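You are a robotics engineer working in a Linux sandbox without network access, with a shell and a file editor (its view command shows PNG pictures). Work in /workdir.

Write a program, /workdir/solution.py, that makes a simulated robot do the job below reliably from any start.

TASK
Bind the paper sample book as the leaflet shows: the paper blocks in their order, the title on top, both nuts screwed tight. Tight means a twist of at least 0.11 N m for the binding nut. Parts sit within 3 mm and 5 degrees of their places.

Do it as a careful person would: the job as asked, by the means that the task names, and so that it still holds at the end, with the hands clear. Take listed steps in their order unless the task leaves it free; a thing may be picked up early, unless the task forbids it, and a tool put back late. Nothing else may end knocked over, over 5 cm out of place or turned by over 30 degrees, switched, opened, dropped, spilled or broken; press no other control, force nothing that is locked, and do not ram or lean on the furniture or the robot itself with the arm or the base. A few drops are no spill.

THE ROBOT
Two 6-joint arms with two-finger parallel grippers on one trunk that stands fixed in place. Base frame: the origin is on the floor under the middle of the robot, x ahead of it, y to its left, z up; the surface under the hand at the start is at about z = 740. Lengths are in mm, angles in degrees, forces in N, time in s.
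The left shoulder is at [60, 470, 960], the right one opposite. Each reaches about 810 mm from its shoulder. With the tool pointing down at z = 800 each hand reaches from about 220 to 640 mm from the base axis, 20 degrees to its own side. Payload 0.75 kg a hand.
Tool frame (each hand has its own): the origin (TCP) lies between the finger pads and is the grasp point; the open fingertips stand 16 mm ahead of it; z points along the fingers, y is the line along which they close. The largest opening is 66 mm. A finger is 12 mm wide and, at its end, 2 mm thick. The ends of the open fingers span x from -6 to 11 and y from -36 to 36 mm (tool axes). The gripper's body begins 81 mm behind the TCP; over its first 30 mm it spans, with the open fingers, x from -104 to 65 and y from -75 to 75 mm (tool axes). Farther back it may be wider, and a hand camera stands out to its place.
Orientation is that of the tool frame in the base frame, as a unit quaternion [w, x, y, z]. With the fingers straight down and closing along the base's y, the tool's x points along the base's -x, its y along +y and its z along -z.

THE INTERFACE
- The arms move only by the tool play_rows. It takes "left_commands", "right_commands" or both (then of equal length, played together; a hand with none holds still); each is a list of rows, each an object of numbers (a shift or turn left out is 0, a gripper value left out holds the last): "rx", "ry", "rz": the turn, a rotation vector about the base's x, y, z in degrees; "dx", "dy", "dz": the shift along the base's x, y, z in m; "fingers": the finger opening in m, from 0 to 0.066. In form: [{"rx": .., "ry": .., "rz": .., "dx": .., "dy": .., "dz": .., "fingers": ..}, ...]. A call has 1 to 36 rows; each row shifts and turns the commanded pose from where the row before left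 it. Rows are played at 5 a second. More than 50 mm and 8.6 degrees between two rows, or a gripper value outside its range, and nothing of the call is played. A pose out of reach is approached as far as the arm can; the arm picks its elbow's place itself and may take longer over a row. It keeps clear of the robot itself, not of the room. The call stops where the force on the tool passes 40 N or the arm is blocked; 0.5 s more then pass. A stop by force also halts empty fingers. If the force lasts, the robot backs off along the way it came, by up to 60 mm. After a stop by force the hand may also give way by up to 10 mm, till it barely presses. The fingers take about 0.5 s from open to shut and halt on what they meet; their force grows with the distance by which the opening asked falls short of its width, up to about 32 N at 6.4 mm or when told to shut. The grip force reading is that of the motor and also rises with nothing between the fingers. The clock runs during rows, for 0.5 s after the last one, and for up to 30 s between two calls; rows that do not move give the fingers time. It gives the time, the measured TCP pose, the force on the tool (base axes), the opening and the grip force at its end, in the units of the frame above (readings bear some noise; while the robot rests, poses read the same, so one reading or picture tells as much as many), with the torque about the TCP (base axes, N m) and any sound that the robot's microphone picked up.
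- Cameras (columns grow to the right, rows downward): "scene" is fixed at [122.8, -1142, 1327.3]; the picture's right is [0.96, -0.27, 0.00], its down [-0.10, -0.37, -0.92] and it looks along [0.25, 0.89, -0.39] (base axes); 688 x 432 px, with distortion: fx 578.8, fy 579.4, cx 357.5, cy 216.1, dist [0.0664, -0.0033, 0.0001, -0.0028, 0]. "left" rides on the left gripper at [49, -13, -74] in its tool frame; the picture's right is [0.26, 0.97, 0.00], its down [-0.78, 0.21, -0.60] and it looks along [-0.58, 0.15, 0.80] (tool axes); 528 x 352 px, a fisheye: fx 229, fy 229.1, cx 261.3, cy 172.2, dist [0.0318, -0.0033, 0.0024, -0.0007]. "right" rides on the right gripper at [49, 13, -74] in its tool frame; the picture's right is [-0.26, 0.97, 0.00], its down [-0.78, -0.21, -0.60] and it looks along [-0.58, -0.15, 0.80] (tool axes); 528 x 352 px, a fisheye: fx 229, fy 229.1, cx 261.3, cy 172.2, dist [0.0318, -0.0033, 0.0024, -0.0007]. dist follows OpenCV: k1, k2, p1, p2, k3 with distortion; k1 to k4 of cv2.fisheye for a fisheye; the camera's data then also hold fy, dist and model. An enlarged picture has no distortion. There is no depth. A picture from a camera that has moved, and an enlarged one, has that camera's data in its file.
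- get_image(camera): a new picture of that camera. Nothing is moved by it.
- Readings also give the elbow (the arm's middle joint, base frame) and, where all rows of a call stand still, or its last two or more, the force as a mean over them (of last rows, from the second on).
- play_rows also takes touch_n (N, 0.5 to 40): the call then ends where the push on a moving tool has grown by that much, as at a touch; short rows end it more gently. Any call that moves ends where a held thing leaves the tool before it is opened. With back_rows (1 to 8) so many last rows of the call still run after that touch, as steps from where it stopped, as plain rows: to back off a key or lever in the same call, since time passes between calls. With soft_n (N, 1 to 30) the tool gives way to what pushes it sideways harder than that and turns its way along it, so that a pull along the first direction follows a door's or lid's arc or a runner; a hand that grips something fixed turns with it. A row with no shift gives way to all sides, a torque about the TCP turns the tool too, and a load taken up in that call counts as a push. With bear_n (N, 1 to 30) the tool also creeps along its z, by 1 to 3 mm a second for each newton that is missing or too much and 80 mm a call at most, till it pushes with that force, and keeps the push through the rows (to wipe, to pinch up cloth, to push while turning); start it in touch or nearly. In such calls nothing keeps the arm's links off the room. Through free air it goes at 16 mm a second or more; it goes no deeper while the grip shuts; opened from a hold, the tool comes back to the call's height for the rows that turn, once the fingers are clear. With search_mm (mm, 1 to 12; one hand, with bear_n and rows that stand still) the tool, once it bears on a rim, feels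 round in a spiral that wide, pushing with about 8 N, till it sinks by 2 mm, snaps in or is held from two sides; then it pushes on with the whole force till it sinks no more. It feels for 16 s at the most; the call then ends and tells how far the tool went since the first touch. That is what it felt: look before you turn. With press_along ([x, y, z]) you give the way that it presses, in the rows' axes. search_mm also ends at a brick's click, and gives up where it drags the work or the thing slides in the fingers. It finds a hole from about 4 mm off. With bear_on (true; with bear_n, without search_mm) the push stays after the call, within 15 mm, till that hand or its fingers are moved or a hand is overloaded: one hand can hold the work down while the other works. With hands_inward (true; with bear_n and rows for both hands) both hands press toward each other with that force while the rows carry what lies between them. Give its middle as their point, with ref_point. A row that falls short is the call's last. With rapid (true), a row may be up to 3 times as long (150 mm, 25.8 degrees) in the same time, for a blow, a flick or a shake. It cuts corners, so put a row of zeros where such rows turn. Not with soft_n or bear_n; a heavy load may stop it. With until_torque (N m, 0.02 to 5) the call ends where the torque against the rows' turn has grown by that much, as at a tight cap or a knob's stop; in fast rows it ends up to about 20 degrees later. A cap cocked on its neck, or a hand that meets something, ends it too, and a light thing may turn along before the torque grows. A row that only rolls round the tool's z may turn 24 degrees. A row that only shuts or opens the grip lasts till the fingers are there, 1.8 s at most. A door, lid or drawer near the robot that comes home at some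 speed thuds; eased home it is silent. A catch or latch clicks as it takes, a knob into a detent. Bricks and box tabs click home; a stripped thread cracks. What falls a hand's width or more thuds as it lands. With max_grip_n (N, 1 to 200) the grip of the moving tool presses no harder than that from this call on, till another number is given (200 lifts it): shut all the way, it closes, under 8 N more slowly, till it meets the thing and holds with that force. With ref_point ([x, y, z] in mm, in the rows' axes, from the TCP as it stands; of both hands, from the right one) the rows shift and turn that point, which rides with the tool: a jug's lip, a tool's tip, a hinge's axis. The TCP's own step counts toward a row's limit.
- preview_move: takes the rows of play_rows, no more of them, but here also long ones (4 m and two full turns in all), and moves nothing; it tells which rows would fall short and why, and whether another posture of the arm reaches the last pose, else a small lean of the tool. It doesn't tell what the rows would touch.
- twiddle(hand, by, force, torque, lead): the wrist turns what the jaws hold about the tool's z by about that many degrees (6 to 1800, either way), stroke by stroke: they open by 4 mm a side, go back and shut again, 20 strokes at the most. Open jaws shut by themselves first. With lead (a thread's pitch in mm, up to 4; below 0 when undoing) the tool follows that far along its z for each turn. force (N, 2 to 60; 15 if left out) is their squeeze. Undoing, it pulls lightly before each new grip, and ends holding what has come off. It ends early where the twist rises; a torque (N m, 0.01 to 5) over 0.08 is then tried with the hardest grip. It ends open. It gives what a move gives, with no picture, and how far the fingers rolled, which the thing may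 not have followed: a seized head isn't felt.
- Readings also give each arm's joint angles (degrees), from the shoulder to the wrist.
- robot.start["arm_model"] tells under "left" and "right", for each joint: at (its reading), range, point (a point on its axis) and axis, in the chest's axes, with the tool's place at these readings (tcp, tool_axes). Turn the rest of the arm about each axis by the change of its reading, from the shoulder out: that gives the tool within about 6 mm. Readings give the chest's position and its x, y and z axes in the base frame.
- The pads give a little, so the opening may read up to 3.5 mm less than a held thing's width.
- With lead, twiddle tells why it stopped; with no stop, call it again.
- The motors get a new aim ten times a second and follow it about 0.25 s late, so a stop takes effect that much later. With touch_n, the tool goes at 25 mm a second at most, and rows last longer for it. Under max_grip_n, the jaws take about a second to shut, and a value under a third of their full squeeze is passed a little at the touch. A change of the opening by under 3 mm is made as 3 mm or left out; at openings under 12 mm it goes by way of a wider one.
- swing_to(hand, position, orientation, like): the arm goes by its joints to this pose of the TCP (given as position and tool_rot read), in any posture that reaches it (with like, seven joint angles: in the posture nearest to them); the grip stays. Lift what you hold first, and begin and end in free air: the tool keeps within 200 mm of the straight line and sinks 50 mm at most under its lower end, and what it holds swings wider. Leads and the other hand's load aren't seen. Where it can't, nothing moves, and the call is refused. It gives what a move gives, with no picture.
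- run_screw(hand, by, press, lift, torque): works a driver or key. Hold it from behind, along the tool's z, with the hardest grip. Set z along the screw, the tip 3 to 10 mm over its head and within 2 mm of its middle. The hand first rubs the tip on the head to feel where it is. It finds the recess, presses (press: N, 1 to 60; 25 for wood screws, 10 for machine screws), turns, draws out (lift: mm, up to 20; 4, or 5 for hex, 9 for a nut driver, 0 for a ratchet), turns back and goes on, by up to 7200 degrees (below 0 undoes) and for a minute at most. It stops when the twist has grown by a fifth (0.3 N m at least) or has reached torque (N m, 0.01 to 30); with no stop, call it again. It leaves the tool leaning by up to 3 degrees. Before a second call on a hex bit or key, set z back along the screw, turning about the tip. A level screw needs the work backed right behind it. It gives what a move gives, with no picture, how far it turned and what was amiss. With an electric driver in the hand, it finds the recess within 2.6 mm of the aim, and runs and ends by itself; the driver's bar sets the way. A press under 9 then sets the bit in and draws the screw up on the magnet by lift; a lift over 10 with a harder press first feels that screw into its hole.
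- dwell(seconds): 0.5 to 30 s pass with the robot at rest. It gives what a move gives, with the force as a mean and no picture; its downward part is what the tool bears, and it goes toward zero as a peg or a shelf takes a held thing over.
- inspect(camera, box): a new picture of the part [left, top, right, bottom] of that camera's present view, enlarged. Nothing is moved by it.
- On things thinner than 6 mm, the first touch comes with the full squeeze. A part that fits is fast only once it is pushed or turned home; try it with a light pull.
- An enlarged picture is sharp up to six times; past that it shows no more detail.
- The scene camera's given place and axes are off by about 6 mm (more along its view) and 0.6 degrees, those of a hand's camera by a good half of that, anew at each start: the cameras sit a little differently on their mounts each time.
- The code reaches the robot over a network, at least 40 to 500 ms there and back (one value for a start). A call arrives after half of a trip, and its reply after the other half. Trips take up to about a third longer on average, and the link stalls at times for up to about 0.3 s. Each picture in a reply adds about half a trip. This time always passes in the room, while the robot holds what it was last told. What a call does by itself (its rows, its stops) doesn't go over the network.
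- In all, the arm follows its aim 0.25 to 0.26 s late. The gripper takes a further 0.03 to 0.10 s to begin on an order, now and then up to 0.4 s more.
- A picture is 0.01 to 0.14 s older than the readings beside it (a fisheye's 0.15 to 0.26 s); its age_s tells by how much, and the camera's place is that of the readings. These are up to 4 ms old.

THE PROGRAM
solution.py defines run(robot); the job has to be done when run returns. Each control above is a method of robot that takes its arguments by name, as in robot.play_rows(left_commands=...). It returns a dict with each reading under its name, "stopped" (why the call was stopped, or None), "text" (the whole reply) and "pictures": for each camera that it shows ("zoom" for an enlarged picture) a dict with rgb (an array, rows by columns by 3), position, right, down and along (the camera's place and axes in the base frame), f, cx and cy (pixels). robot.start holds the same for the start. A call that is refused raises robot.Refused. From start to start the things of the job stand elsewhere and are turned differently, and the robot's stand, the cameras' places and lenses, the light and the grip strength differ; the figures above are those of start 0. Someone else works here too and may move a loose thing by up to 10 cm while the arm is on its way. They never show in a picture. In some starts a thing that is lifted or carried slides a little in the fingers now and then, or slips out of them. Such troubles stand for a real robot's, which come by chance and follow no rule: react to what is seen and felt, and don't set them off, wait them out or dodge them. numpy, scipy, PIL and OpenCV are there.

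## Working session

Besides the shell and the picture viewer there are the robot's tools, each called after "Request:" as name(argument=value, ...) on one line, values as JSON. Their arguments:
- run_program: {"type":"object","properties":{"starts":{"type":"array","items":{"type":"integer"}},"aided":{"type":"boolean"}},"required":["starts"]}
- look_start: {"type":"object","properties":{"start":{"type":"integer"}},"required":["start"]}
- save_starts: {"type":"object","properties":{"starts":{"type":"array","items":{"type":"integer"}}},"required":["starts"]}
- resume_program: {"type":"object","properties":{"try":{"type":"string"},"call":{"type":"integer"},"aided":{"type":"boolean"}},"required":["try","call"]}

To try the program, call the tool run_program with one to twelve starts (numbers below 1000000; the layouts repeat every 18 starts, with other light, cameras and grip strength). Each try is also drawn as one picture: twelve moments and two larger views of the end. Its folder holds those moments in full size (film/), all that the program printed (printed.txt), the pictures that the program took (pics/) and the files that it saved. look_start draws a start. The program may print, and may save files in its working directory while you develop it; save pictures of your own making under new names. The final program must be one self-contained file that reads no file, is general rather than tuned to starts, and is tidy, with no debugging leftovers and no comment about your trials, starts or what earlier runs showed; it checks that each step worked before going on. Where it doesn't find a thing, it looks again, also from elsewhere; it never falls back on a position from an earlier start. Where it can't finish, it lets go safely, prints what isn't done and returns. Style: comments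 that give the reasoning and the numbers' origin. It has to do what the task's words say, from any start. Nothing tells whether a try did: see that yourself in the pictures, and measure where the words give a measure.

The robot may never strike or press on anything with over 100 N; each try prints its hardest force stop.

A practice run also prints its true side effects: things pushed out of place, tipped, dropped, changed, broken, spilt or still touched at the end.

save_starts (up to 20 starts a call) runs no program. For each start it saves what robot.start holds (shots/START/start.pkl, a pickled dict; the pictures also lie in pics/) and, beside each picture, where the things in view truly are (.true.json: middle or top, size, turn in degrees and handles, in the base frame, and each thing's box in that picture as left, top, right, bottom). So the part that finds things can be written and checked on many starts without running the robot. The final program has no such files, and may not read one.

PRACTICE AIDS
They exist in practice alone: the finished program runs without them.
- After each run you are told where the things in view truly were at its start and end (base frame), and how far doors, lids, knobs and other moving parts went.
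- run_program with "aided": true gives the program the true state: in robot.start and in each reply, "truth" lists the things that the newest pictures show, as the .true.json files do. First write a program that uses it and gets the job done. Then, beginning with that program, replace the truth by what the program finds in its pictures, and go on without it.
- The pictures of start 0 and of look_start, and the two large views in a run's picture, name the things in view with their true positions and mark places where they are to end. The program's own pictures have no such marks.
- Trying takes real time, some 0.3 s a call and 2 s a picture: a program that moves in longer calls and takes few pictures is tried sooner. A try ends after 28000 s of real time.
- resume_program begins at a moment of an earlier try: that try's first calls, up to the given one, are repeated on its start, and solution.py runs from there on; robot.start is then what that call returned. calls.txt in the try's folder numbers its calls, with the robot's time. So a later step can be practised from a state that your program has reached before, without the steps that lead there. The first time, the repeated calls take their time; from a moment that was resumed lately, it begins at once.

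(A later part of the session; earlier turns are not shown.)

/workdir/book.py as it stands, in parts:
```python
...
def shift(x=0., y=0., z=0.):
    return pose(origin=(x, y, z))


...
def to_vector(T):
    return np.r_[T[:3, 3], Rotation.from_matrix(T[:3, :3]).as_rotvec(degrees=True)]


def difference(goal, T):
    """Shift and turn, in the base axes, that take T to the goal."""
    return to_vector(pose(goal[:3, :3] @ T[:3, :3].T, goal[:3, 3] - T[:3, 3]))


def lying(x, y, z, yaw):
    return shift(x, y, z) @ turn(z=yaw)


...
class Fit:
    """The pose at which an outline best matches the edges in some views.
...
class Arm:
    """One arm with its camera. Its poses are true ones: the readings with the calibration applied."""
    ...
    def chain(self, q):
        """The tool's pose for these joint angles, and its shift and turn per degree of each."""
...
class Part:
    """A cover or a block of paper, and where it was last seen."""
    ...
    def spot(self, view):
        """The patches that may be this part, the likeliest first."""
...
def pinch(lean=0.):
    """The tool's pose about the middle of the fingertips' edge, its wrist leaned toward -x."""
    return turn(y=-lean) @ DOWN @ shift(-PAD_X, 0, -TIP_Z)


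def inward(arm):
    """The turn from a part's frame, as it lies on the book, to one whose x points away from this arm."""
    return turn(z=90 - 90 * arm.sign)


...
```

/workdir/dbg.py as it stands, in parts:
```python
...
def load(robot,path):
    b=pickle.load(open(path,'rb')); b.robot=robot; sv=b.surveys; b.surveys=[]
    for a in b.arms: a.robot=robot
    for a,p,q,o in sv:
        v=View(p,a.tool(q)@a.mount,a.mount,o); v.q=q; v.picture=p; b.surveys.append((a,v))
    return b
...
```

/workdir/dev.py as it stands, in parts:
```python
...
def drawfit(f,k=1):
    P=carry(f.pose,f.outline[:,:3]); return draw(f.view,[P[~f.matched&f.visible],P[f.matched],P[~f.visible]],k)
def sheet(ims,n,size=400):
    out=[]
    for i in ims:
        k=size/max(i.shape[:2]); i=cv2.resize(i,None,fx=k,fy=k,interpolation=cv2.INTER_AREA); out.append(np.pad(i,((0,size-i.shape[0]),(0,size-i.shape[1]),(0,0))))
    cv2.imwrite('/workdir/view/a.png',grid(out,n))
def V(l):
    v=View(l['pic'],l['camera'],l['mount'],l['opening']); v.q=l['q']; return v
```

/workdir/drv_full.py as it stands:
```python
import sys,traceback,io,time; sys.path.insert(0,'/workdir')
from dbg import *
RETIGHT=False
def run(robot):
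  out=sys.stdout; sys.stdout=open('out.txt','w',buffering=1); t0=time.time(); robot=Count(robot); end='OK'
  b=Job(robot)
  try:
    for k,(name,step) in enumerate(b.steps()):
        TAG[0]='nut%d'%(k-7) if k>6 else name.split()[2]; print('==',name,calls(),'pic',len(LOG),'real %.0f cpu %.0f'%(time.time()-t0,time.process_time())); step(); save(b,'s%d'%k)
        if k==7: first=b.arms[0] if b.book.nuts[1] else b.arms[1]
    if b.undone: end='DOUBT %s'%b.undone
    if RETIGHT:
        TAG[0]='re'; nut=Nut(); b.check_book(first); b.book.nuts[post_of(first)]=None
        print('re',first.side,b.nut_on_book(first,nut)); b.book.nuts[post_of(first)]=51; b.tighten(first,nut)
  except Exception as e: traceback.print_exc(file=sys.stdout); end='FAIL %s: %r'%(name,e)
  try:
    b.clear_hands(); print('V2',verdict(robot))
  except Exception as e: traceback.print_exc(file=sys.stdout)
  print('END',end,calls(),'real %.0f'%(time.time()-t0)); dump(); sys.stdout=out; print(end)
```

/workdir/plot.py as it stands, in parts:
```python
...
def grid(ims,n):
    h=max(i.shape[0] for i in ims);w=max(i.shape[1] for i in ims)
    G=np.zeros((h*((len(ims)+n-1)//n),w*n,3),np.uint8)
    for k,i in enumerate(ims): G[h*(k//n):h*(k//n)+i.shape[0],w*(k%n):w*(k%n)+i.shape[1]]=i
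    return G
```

View /workdir/view/b.png

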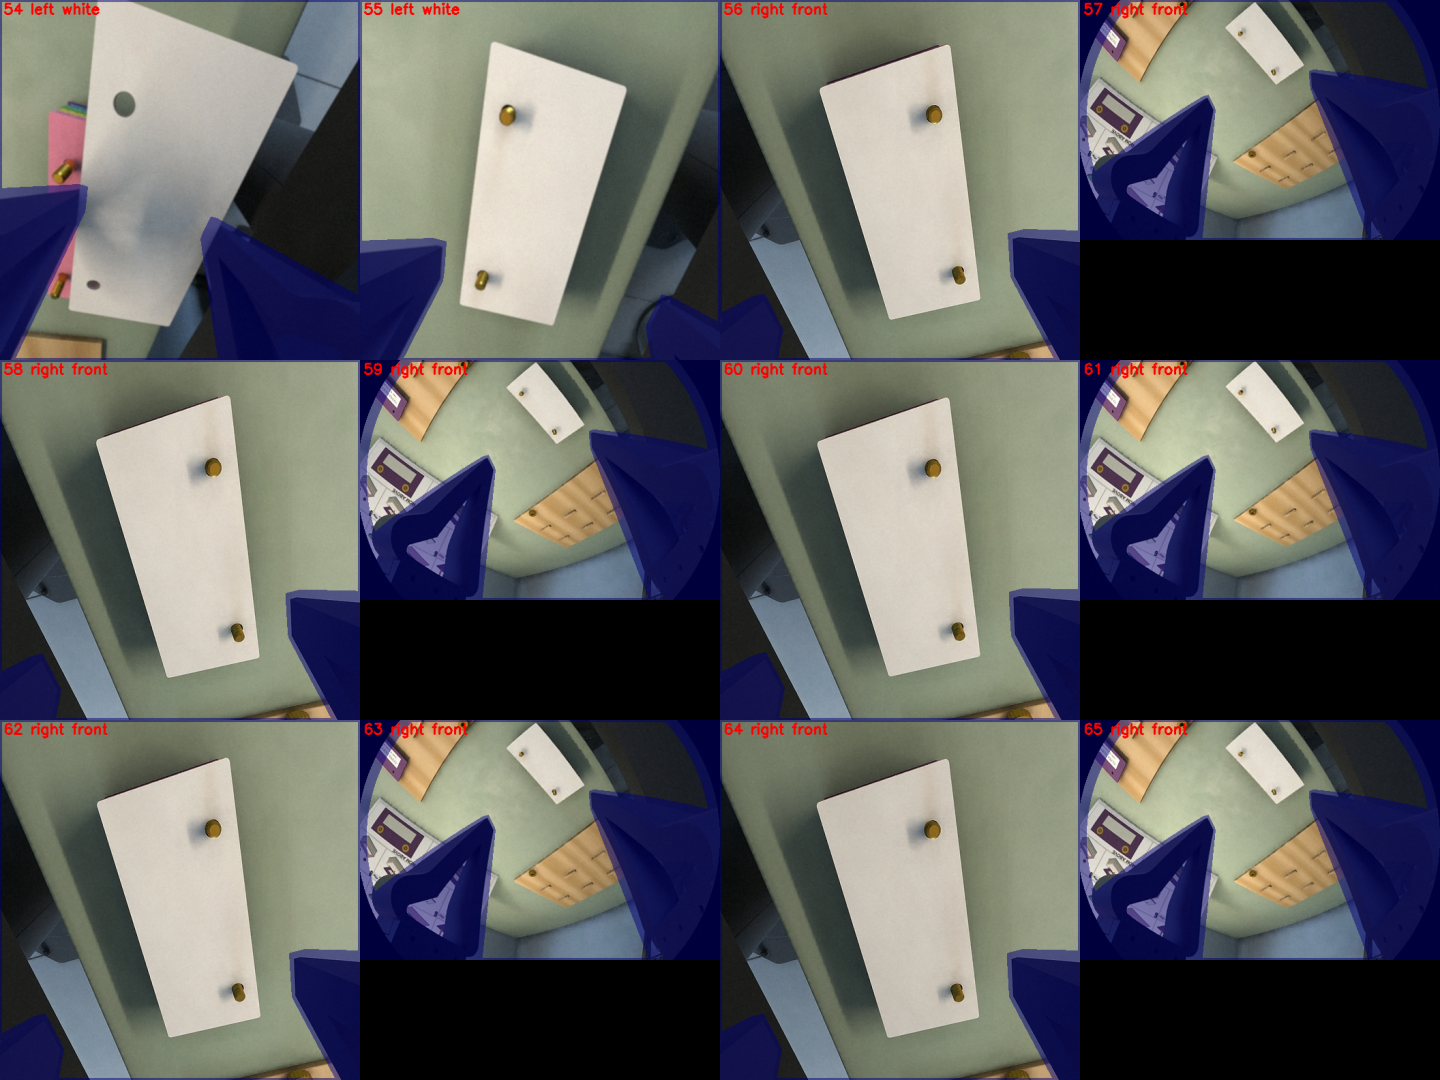

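View /workdir/view/c.png

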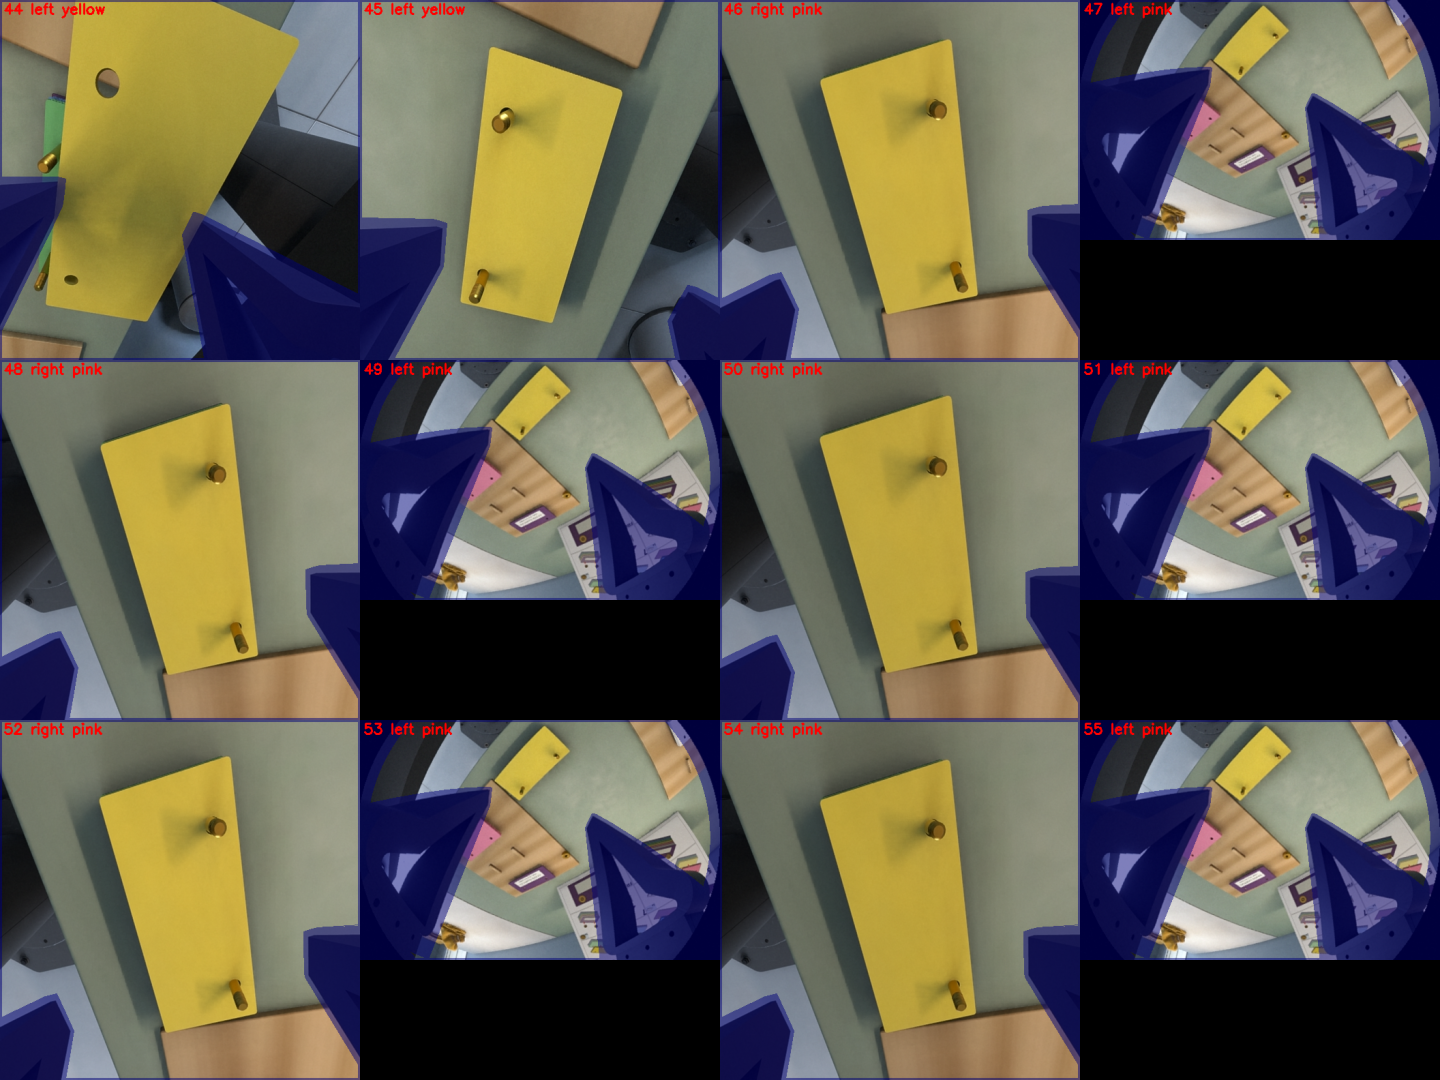

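View /workdir/view/a.png

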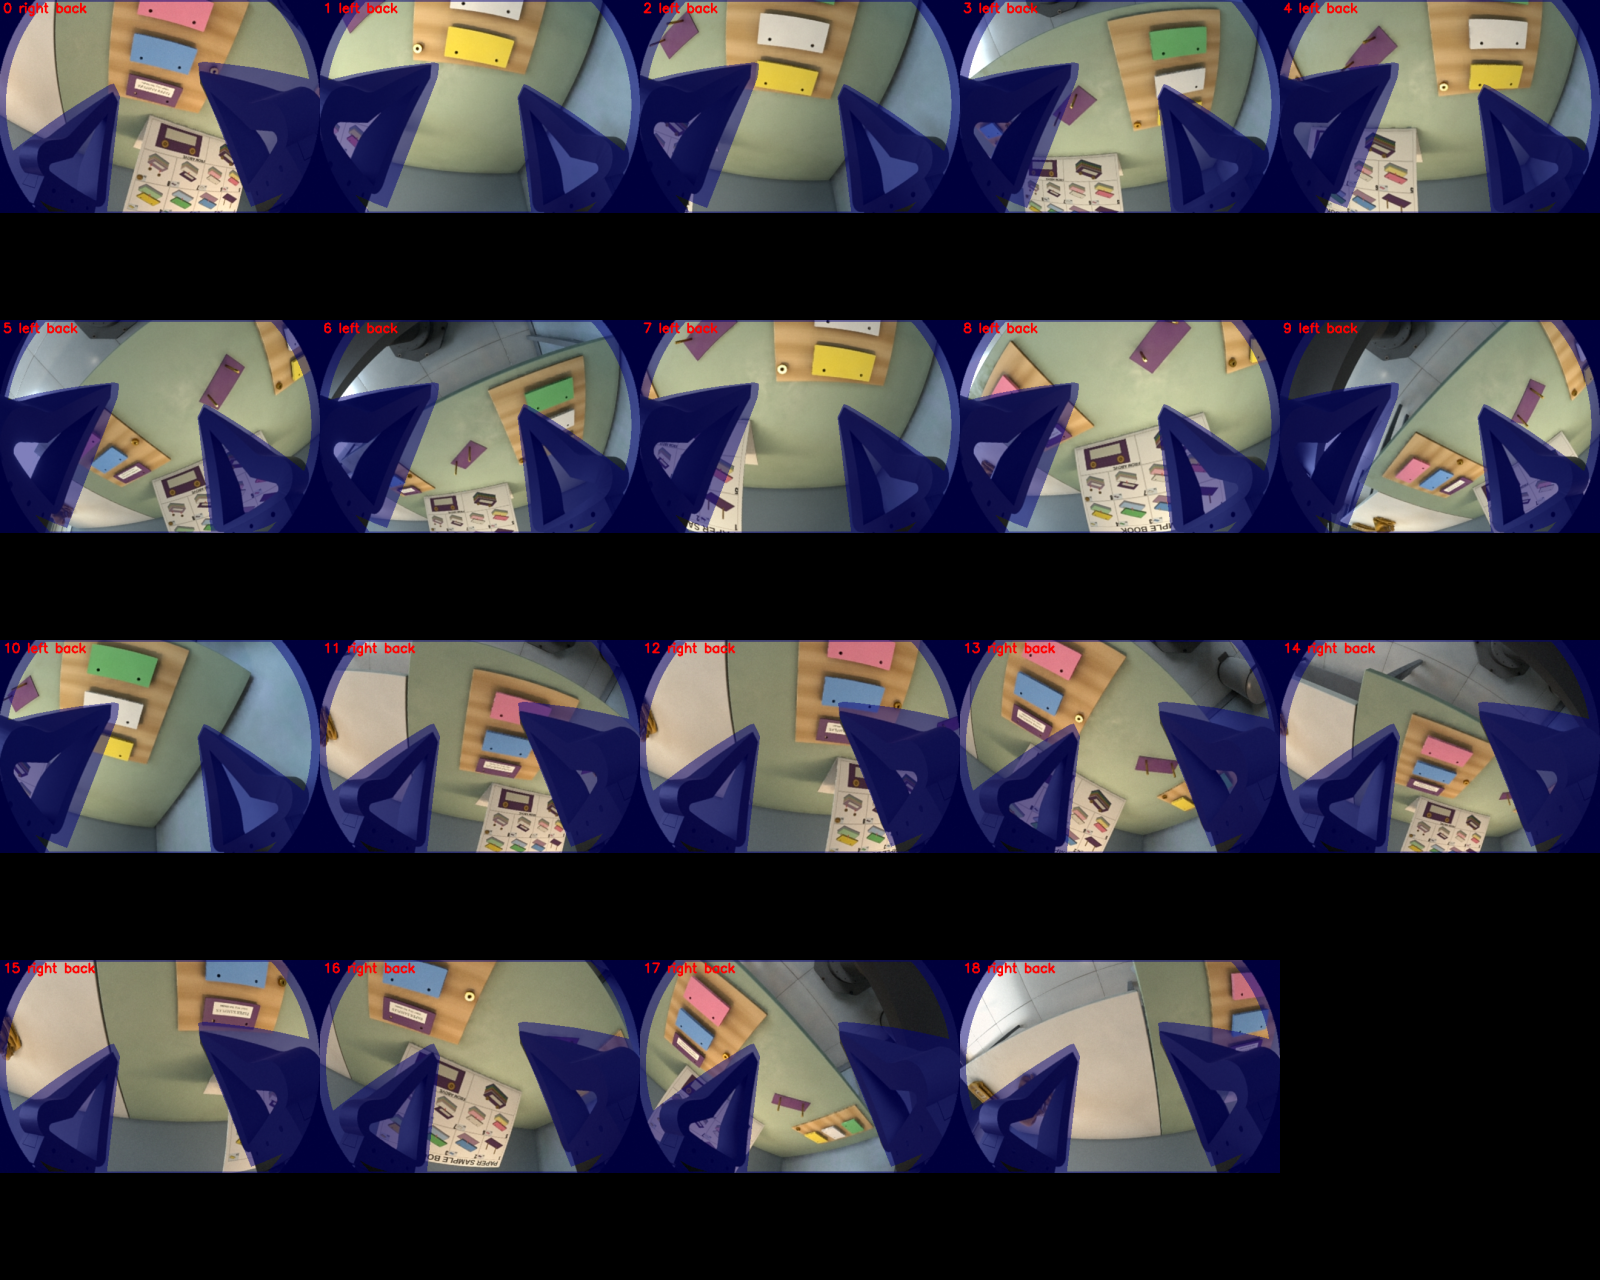

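```bash
cd /workdir && export OMP_NUM_THREADS=1 && cat > d40.py <<'E'
from dev import *
import book as B
ims=[]
for run,st,ks in (('043_start40','s5',(56,58,60)),('043_start44','s3',(46,48,50))):
    b=pickle.load(open(f'runs/{run}/{st}.pkl','rb')); L=pickle.load(open(f'runs/{run}/log.pkl','rb'))['log']
    bk=b.book
    for k in ks:
        v=V(L[k]); blobs=bk.spot(v); print(run,k,[(bl.centre.round(),round(bl.length),round(bl.width),bl.area,round(bl.grounded,2),round(bl.contrast,2),bl.whole) for bl in blobs])
        for bl in blobs[:1]:
            top=np.r_[bl.centre,bk.floor+bk.top]
            fits=[Fit(v,lying(*top[:2],top[2]-bk.top,bl.yaw+f),bk.outline,(8,8,8,1,1,5),5) for f in(0,180)]
            print([(round(f.share,2),f.matched.sum(),to_vector(f.pose)) for f in fits])
            ims.append(drawfit(max(fits,key=lambda f:f.matched.sum()),1))
sheet(ims,3,520)
E
timeout 200 python d40.py; cat > d41.py <<'E'
from dev import *
L=pickle.load(open('runs/043_start47/log.pkl','rb'))['log']
p=Part('front cover','purple',127,60,3); p.titled=False
ims=[]
for k in (0,11,13,15,16):
    v=V(L[k]); bl=p.spot(v); print(k,[(b.centre.round(),round(b.length),round(b.width),b.area,round(b.white,2),round(b.grounded,2),b.whole) for b in bl])
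    pal=np.uint8([(0,0,0),(128,0,128),(255,100,0),(0,200,0),(255,255,255),(180,120,255),(0,230,230),(60,120,200),(120,160,120),(80,90,80),(140,100,80)])
    ims+= [v.rgb[:,:,::-1].copy(),pal[v.colours]]
cv2.imwrite('view/b.png',grid(ims,4))
E
timeout 200 python d41.py
```

```text
043_start40 56 [(array([275.,  -4.]), 126, 58, 7483, np.float64(1.0), np.float64(1.72), np.True_)]
[(np.float64(0.55), np.int64(108), array([274.07,  -3.95, 742.64,   0.24,  -0.23,  90.15])), (np.float64(0.84), np.int64(164), array([274.23,  -3.92, 742.67,   0.46,   0.08, -89.86]))]
043_start40 58 [(array([275.,  -4.]), 127, 58, 7520, np.float64(1.0), np.float64(1.72), np.True_)]
[(np.float64(0.55), np.int64(108), array([274.1 ,  -4.16, 742.56,   0.21,  -0.22,  90.23])), (np.float64(0.83), np.int64(162), array([274.43,  -4.13, 742.59,   0.66,  -0.14, -89.79]))]
043_start40 60 [(array([275.,  -4.]), 126, 58, 7470, np.float64(1.0), np.float64(1.72), np.True_)]
[(np.float64(0.55), np.int64(108), array([274.2 ,  -4.37, 742.5 ,   0.2 ,  -0.2 ,  90.22])), (np.float64(0.84), np.int64(165), array([274.35,  -4.34, 742.53,   0.42,   0.06, -89.8 ]))]
043_start44 46 [(array([324.,  15.]), 126, 58, 7400, np.float64(1.0), np.float64(1.56), np.True_)]
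[(np.float64(0.55), np.int64(108), array([323.37,  14.74, 741.37,   0.5 ,  -0.56,  90.64])), (np.float64(0.82), np.int64(160), array([323.54,  14.36, 741.76,   0.27,  -0.52, -89.41]))]
043_start44 48 [(array([324.,  15.]), 126, 58, 7419, np.float64(1.0), np.float64(1.56), np.True_)]
[(np.float64(0.55), np.int64(108), array([323.08,  14.47, 741.45,   0.48,  -0.5 ,  90.65])), (np.float64(0.82), np.int64(161), array([323.26,  14.09, 741.82,   0.25,  -0.57, -89.4 ]))]
043_start44 50 [(array([324.,  15.]), 126, 58, 7405, np.float64(1.0), np.float64(1.57), np.True_)]
[(np.float64(0.55), np.int64(108), array([323.49,  14.68, 741.45,   0.47,  -0.6 ,  90.63])), (np.float64(0.81), np.int64(159), array([323.65,  14.31, 741.83,   0.33,  -0.52, -89.41]))]
0 []
11 []
13 [(array([528., 153.]), 118, 50, 5631, np.float64(0.0), np.float64(0.73), np.True_)]
15 []
16 []
```

View /workdir/view/a.png

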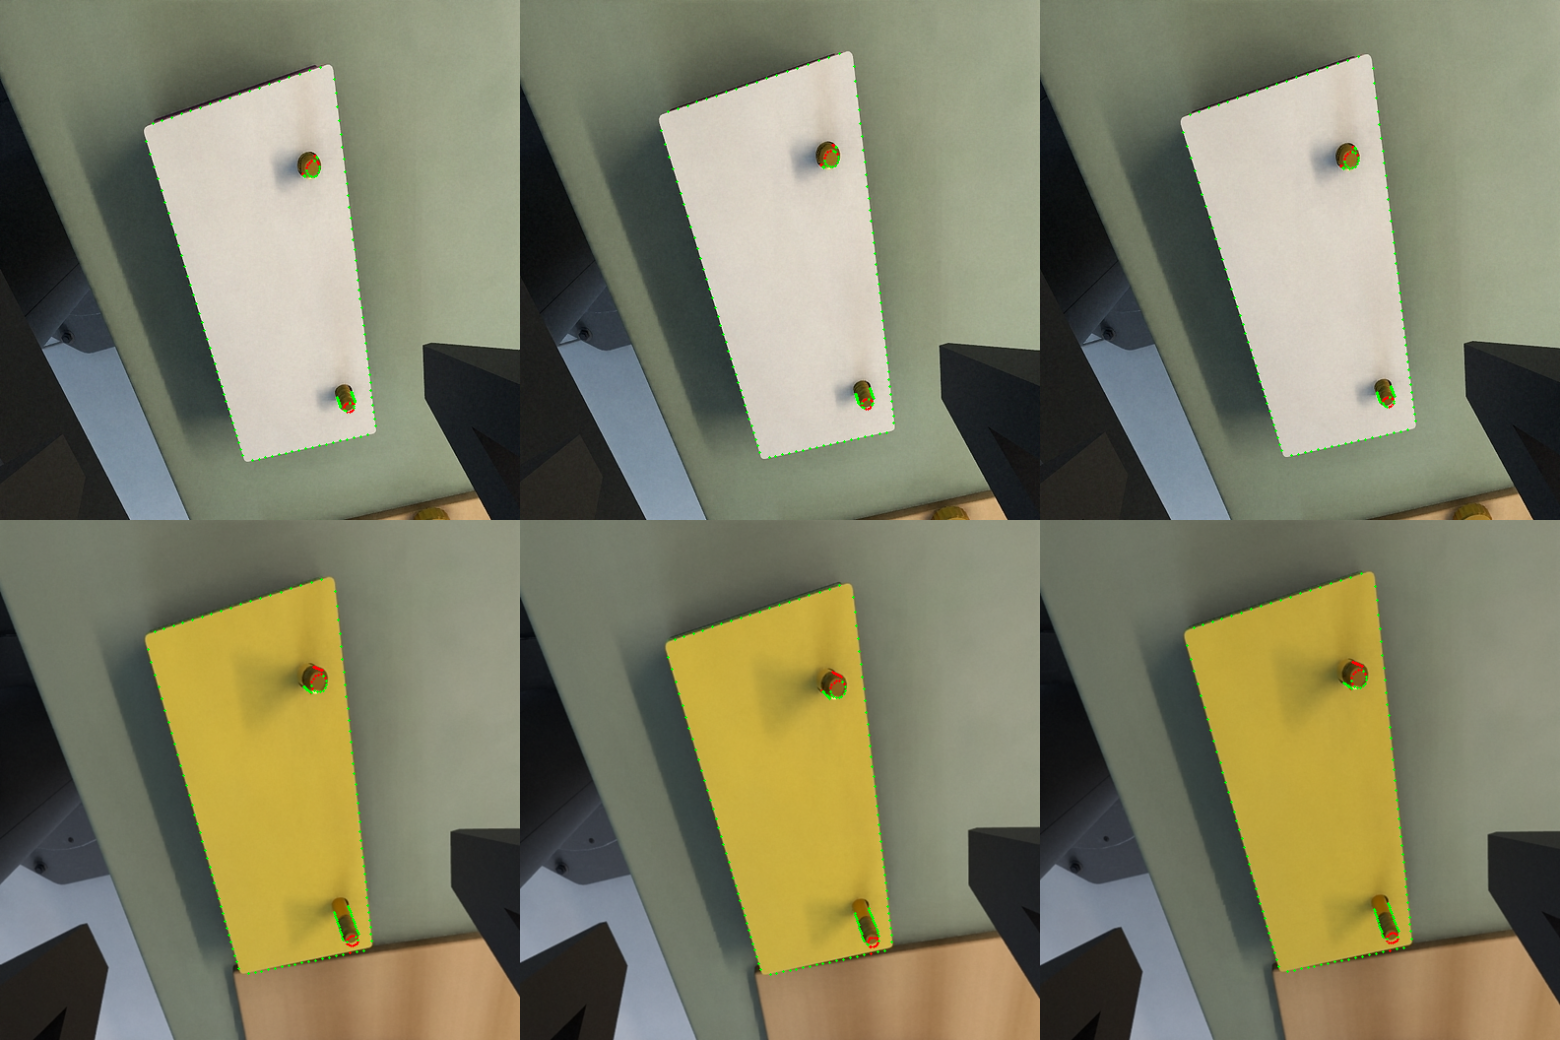

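View /workdir/view/b.png

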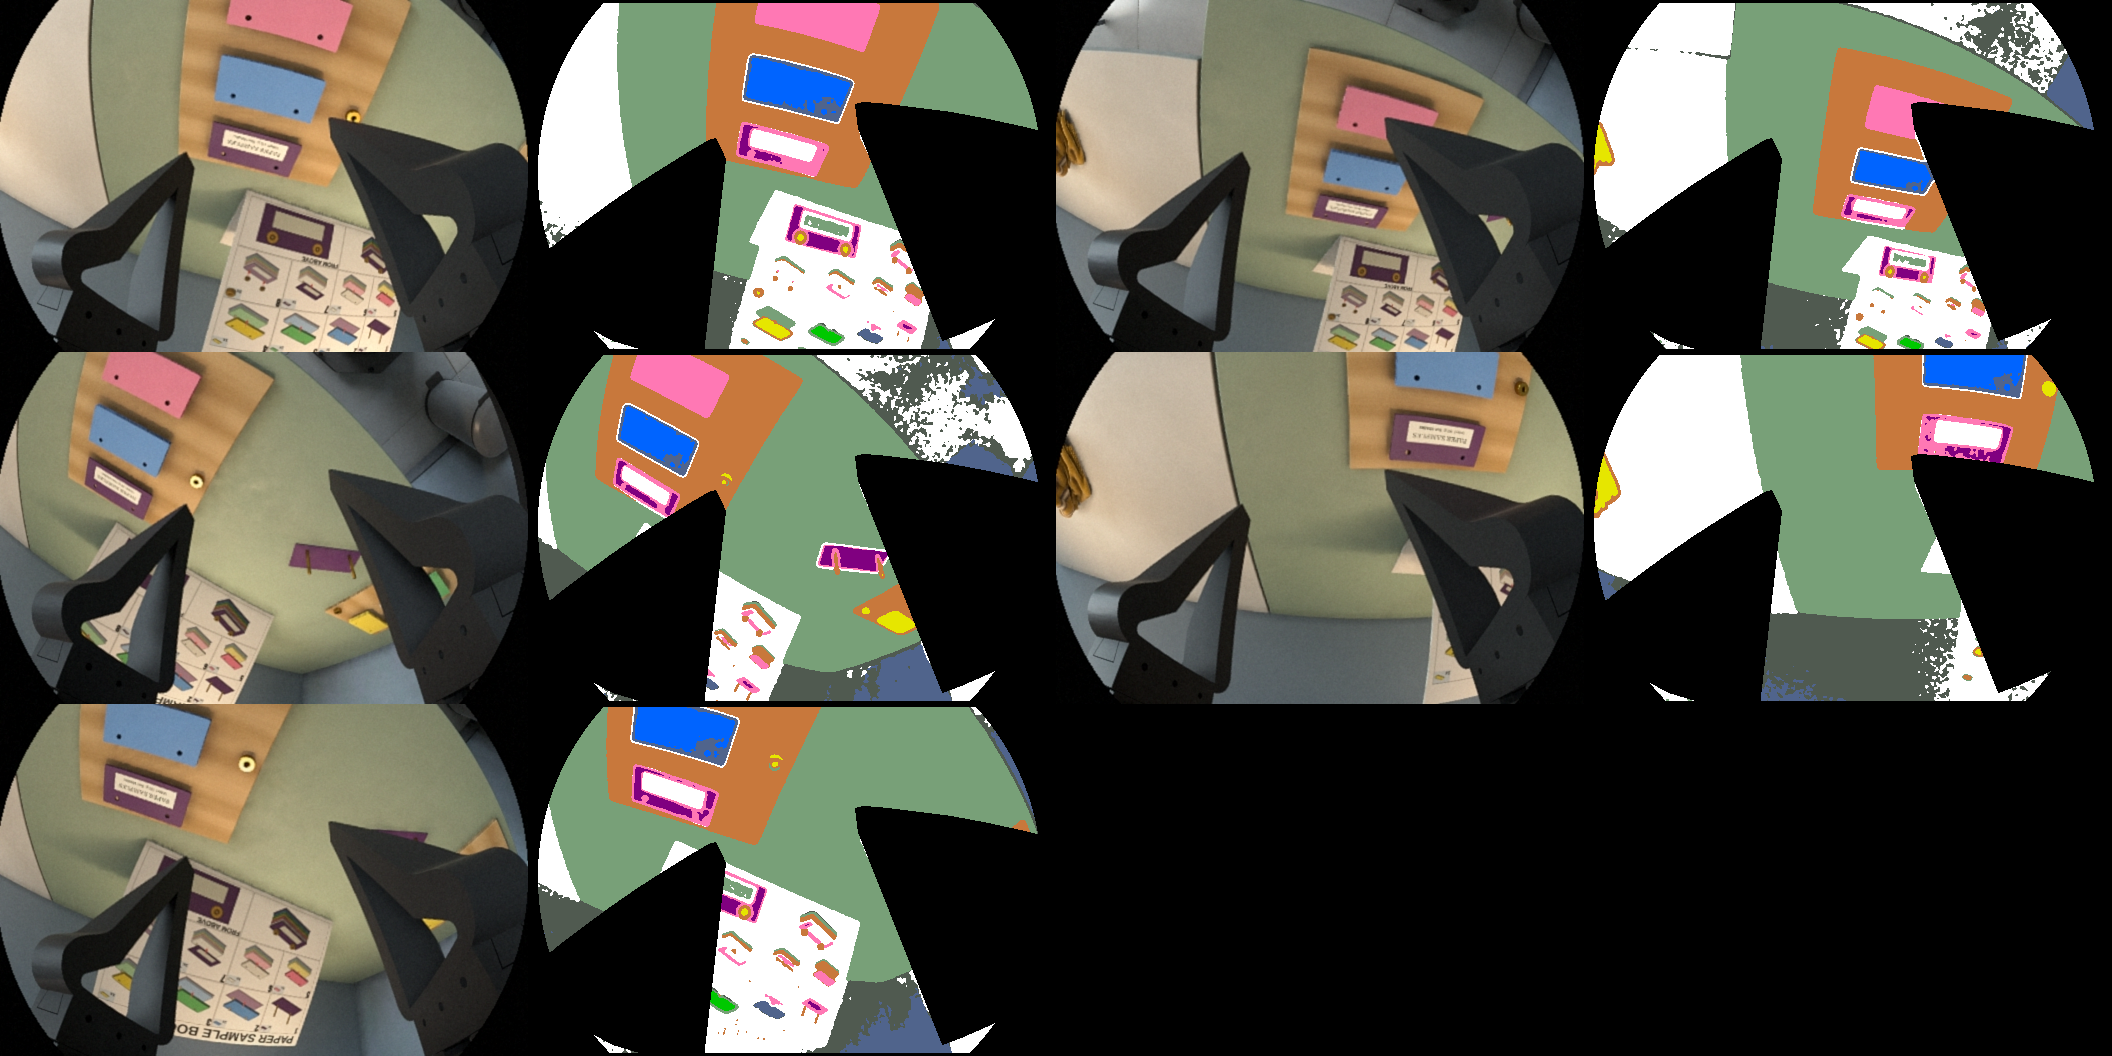

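```bash
cd /workdir && cp solution.py drv_full.py && cat > solution.py <<'E'
import sys; sys.path.insert(0,'/workdir')
from book import *
def run(robot):
    arms=[Arm(robot,s) for s in('left','right')]
    for arm in arms:
        T0=arm.chain(arm.q)[0]
        for y in (-20,20,60):
            out=[]
            for x in range(220,320,10):
                g=lying(x,y,740,-90)@shift(z=46-11-4)@inward(arm)@shift(x=-46)@pinch(42)
                rows=[]
                A=T0
                for B in (shift(z=60)@g,g):
                    rows.append(dict(zip(('dx','dy','dz','rx','ry','rz'),(difference(B,A)/(1000,1000,1000,1,1,1)).tolist()))); A=B
                t=robot.preview_move(**{arm.side+'_commands':rows})['text']
                if x==220 and y==-20: print(t)
                out.append('%d:%s'%(x,'BODY' if 'body' in t else 'short' if 'short by' in t else 'ok'))
            print(arm.side,y,' '.join(out))
E
```

```text
(no output)
```

Request:
run_program(starts=[42,40], aided=true)

```text
start 42: the program ran to its end; ended at 15 s after 60 calls; force stops 0; side effects: none; picture: runs/044_start42/film.png
truly, at the start (base frame, mm): back cover middle [402.0, 112.0, 768.0], turned -82.0 degrees; blue paper block middle [380.0, -255.0, 760.0], turned -95.0 degrees; green paper block middle [289.0, 402.0, 760.0], turned -85.0 degrees; yellow paper block middle [478.0, 420.0, 760.0], turned -88.0 degrees; pink paper block middle [285.0, -248.0, 760.0], turned -95.0 degrees; white paper block middle [384.0, 411.0, 760.0], turned -85.0 degrees; front cover middle [475.0, -261.0, 757.0], turned -97.0 degrees; binding nut middle [284.0, 279.0, 753.0], turned 177.0 degrees; binding nut middle [397.0, -115.0, 750.0], turned -171.0 degrees; cover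 board middle [371.0, -244.0, 748.0], turned -94.0 degrees; sample book leaflet middle [658.0, 120.0, 873.0], turned -88.0 degrees; paper board middle [375.0, 400.0, 748.0], turned -84.0 degrees
truly, at the end (base frame, mm): back cover middle [402.0, 112.0, 768.0], turned -82.0 degrees; blue paper block middle [380.0, -255.0, 760.0], turned -95.0 degrees; green paper block middle [289.0, 402.0, 760.0], turned -85.0 degrees; yellow paper block middle [478.0, 420.0, 760.0], turned -88.0 degrees; pink paper block middle [285.0, -248.0, 760.0], turned -95.0 degrees; white paper block middle [384.0, 411.0, 760.0], turned -85.0 degrees; front cover middle [475.0, -261.0, 757.0], turned -97.0 degrees; binding nut middle [284.0, 279.0, 753.0], turned 177.0 degrees; binding nut middle [397.0, -115.0, 750.0], turned -171.0 degrees; cover board middle [371.0, -244.0, 748.0], turned -94.0 degrees; sample book leaflet middle [658.0, 120.0, 873.0], turned -88.0 degrees; paper board middle [375.0, 400.0, 748.0], turned -84.0 degrees
left hand would fall short: row 2 (row 2: the arm would meet the robot's body; short by 51.0 mm and 0.0 degrees; no clear posture reaches the last pose from here; it does with the tool turned by [0.0, 23.0, -20.0] degrees about the base axes)
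left -20 220:BODY 230:BODY 240:BODY 250:BODY 260:ok 270:ok 280:ok 290:ok 300:ok 310:ok
left 20 220:BODY 230:BODY 240:BODY 250:BODY 260:ok 270:ok 280:ok 290:ok 300:ok 310:ok
left 60 220:BODY 230:BODY 240:BODY 250:BODY 260:ok 270:ok 280:ok 290:ok 300:ok 310:ok
right hand would fall short: row 2 (row 2: the arm would meet the robot's body; short by 51.0 mm and 0.0 degrees; no clear posture reaches the last pose from here; it does with the tool turned by [0.0, 22.0, 20.0] degrees about the base axes)
right -20 220:BODY 230:BODY 240:BODY 250:BODY 260:ok 270:ok 280:ok 290:ok 300:ok 310:ok
right 20 220:BODY 230:BODY 240:BODY 250:BODY 260:ok 270:ok 280:ok 290:ok 300:ok 310:ok
right 60 220:BODY 230:BODY 240:BODY 250:BODY 260:ok 270:ok 280:ok 290:ok 300:ok 310:ok

start 40: the program ran to its end; ended at 4 s after 60 calls; force stops 0; side effects: none; picture: runs/044_start40/film.png
truly, at the start (base frame, mm): back cover middle [412.0, 30.0, 768.0], turned -102.0 degrees; blue paper block middle [399.0, -279.0, 760.0], turned -90.0 degrees; green paper block middle [305.0, 299.0, 760.0], turned -84.0 degrees; yellow paper block middle [494.0, 320.0, 760.0], turned -87.0 degrees; pink paper block middle [304.0, -281.0, 760.0], turned -90.0 degrees; white paper block middle [399.0, 309.0, 760.0], turned -84.0 degrees; front cover middle [494.0, -277.0, 757.0], turned -92.0 degrees; binding nut middle [479.0, 193.0, 753.0], turned 4.0 degrees; binding nut middle [330.0, -154.0, 753.0], turned 28.0 degrees; cover board middle [389.0, -269.0, 748.0], turned -89.0 degrees; paper board middle [390.0, 298.0, 748.0], turned -84.0 degrees
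truly, at the end (base frame, mm): back cover middle [412.0, 30.0, 768.0], turned -102.0 degrees; blue paper block middle [399.0, -279.0, 760.0], turned -90.0 degrees; green paper block middle [305.0, 299.0, 760.0], turned -84.0 degrees; yellow paper block middle [494.0, 320.0, 760.0], turned -87.0 degrees; pink paper block middle [304.0, -281.0, 760.0], turned -90.0 degrees; white paper block middle [399.0, 309.0, 760.0], turned -84.0 degrees; front cover middle [494.0, -277.0, 757.0], turned -92.0 degrees; binding nut middle [479.0, 193.0, 753.0], turned 4.0 degrees; binding nut middle [330.0, -154.0, 753.0], turned 28.0 degrees; cover board middle [389.0, -269.0, 748.0], turned -89.0 degrees; paper board middle [390.0, 298.0, 748.0], turned -84.0 degrees
left hand would fall short: row 2 (row 2: the arm would meet the robot's body; short by 51.0 mm and 0.0 degrees; no clear posture reaches the last pose from here; it does with the tool turned by [0.0, 22.0, -20.0] degrees about the base axes)
left -20 220:BODY 230:BODY 240:BODY 250:BODY 260:ok 270:ok 280:ok 290:ok 300:ok 310:ok
left 20 220:BODY 230:BODY 240:BODY 250:BODY 260:ok 270:ok 280:ok 290:ok 300:ok 310:ok
left 60 220:BODY 230:BODY 240:BODY 250:BODY 260:ok 270:ok 280:ok 290:ok 300:ok 310:ok
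right hand would fall short: row 2 (row 2: the arm would meet the robot's body; short by 52.0 mm and 0.0 degrees; no clear posture reaches the last pose from here; it does with the tool turned by [0.0, 23.0, 20.0] degrees about the base axes)
right -20 220:BODY 230:BODY 240:BODY 250:BODY 260:ok 270:ok 280:ok 290:ok 300:ok 310:ok
right 20 220:BODY 230:BODY 240:BODY 250:BODY 260:ok 270:ok 280:ok 290:ok 300:ok 310:ok
right 60 220:BODY 230:BODY 240:BODY 250:BODY 260:ok 270:ok 280:ok 290:ok 300:ok 310:ok
```

Request:
save_starts(starts=[900,901,902,903,904,905,906,907,908,909,910,911,912,913,914,915,916,917,918,919])

```text
shots/900: start.pkl, pics/000_scene.true.json, pics/000_right.true.json, pics/000_left.true.json
shots/901: start.pkl, pics/000_scene.true.json, pics/000_right.true.json, pics/000_left.true.json
shots/902: start.pkl, pics/000_scene.true.json, pics/000_right.true.json, pics/000_left.true.json
shots/903: start.pkl, pics/000_scene.true.json, pics/000_right.true.json, pics/000_left.true.json
shots/904: start.pkl, pics/000_scene.true.json, pics/000_right.true.json, pics/000_left.true.json
shots/905: start.pkl, pics/000_scene.true.json, pics/000_right.true.json, pics/000_left.true.json
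shots/906: start.pkl, pics/000_scene.true.json, pics/000_right.true.json, pics/000_left.true.json
shots/907: start.pkl, pics/000_scene.true.json, pics/000_right.true.json, pics/000_left.true.json
shots/908: start.pkl, pics/000_scene.true.json, pics/000_right.true.json, pics/000_left.true.json
shots/909: start.pkl, pics/000_scene.true.json, pics/000_right.true.json, pics/000_left.true.json
shots/910: start.pkl, pics/000_scene.true.json, pics/000_right.true.json, pics/000_left.true.json
shots/911: start.pkl, pics/000_scene.true.json, pics/000_right.true.json, pics/000_left.true.json
shots/912: start.pkl, pics/000_scene.true.json, pics/000_right.true.json, pics/000_left.true.json
shots/913: start.pkl, pics/000_scene.true.json, pics/000_right.true.json, pics/000_left.true.json
shots/914: start.pkl, pics/000_scene.true.json, pics/000_right.true.json, pics/000_left.true.json
shots/915: start.pkl, pics/000_scene.true.json, pics/000_right.true.json, pics/000_left.true.json
shots/916: start.pkl, pics/000_scene.true.json, pics/000_right.true.json, pics/000_left.true.json
shots/917: start.pkl, pics/000_scene.true.json, pics/000_right.true.json, pics/000_left.true.json
shots/918: start.pkl, pics/000_scene.true.json, pics/000_right.true.json, pics/000_left.true.json
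shots/919: start.pkl, pics/000_scene.true.json, pics/000_right.true.json, pics/000_left.true.json
```

Request:
save_starts(starts=[920,921,922,923,924,925,926,927,928,929,930,931,932,933,934,935,936,937,938,939])

```text
shots/920: start.pkl, pics/000_scene.true.json, pics/000_right.true.json, pics/000_left.true.json
shots/921: start.pkl, pics/000_scene.true.json, pics/000_right.true.json, pics/000_left.true.json
shots/922: start.pkl, pics/000_scene.true.json, pics/000_right.true.json, pics/000_left.true.json
shots/923: start.pkl, pics/000_scene.true.json, pics/000_right.true.json, pics/000_left.true.json
shots/924: start.pkl, pics/000_scene.true.json, pics/000_right.true.json, pics/000_left.true.json
shots/925: start.pkl, pics/000_scene.true.json, pics/000_right.true.json, pics/000_left.true.json
shots/926: start.pkl, pics/000_scene.true.json, pics/000_right.true.json, pics/000_left.true.json
shots/927: start.pkl, pics/000_scene.true.json, pics/000_right.true.json, pics/000_left.true.json
shots/928: start.pkl, pics/000_scene.true.json, pics/000_right.true.json, pics/000_left.true.json
shots/929: start.pkl, pics/000_scene.true.json, pics/000_right.true.json, pics/000_left.true.json
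shots/930: start.pkl, pics/000_scene.true.json, pics/000_right.true.json, pics/000_left.true.json
shots/931: start.pkl, pics/000_scene.true.json, pics/000_right.true.json, pics/000_left.true.json
shots/932: start.pkl, pics/000_scene.true.json, pics/000_right.true.json, pics/000_left.true.json
shots/933: start.pkl, pics/000_scene.true.json, pics/000_right.true.json, pics/000_left.true.json
shots/934: start.pkl, pics/000_scene.true.json, pics/000_right.true.json, pics/000_left.true.json
shots/935: start.pkl, pics/000_scene.true.json, pics/000_right.true.json, pics/000_left.true.json
shots/936: start.pkl, pics/000_scene.true.json, pics/000_right.true.json, pics/000_left.true.json
shots/937: start.pkl, pics/000_scene.true.json, pics/000_right.true.json, pics/000_left.true.json
shots/938: start.pkl, pics/000_scene.true.json, pics/000_right.true.json, pics/000_left.true.json
shots/939: start.pkl, pics/000_scene.true.json, pics/000_right.true.json, pics/000_left.true.json
```

Request:
save_starts(starts=[940,941,942,943,944,945,946,947,948,949,950,951,952,953,954,955,956,957,958,959])

```text
shots/940: start.pkl, pics/000_scene.true.json, pics/000_right.true.json, pics/000_left.true.json
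shots/941: start.pkl, pics/000_scene.true.json, pics/000_right.true.json, pics/000_left.true.json
shots/942: start.pkl, pics/000_scene.true.json, pics/000_right.true.json, pics/000_left.true.json
shots/943: start.pkl, pics/000_scene.true.json, pics/000_right.true.json, pics/000_left.true.json
shots/944: start.pkl, pics/000_scene.true.json, pics/000_right.true.json, pics/000_left.true.json
shots/945: start.pkl, pics/000_scene.true.json, pics/000_right.true.json, pics/000_left.true.json
shots/946: start.pkl, pics/000_scene.true.json, pics/000_right.true.json, pics/000_left.true.json
shots/947: start.pkl, pics/000_scene.true.json, pics/000_right.true.json, pics/000_left.true.json
shots/948: start.pkl, pics/000_scene.true.json, pics/000_right.true.json, pics/000_left.true.json
shots/949: start.pkl, pics/000_scene.true.json, pics/000_right.true.json, pics/000_left.true.json
shots/950: start.pkl, pics/000_scene.true.json, pics/000_right.true.json, pics/000_left.true.json
shots/951: start.pkl, pics/000_scene.true.json, pics/000_right.true.json, pics/000_left.true.json
shots/952: start.pkl, pics/000_scene.true.json, pics/000_right.true.json, pics/000_left.true.json
shots/953: start.pkl, pics/000_scene.true.json, pics/000_right.true.json, pics/000_left.true.json
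shots/954: start.pkl, pics/000_scene.true.json, pics/000_right.true.json, pics/000_left.true.json
shots/955: start.pkl, pics/000_scene.true.json, pics/000_right.true.json, pics/000_left.true.json
shots/956: start.pkl, pics/000_scene.true.json, pics/000_right.true.json, pics/000_left.true.json
shots/957: start.pkl, pics/000_scene.true.json, pics/000_right.true.json, pics/000_left.true.json
shots/958: start.pkl, pics/000_scene.true.json, pics/000_right.true.json, pics/000_left.true.json
shots/959: start.pkl, pics/000_scene.true.json, pics/000_right.true.json, pics/000_left.true.json
```

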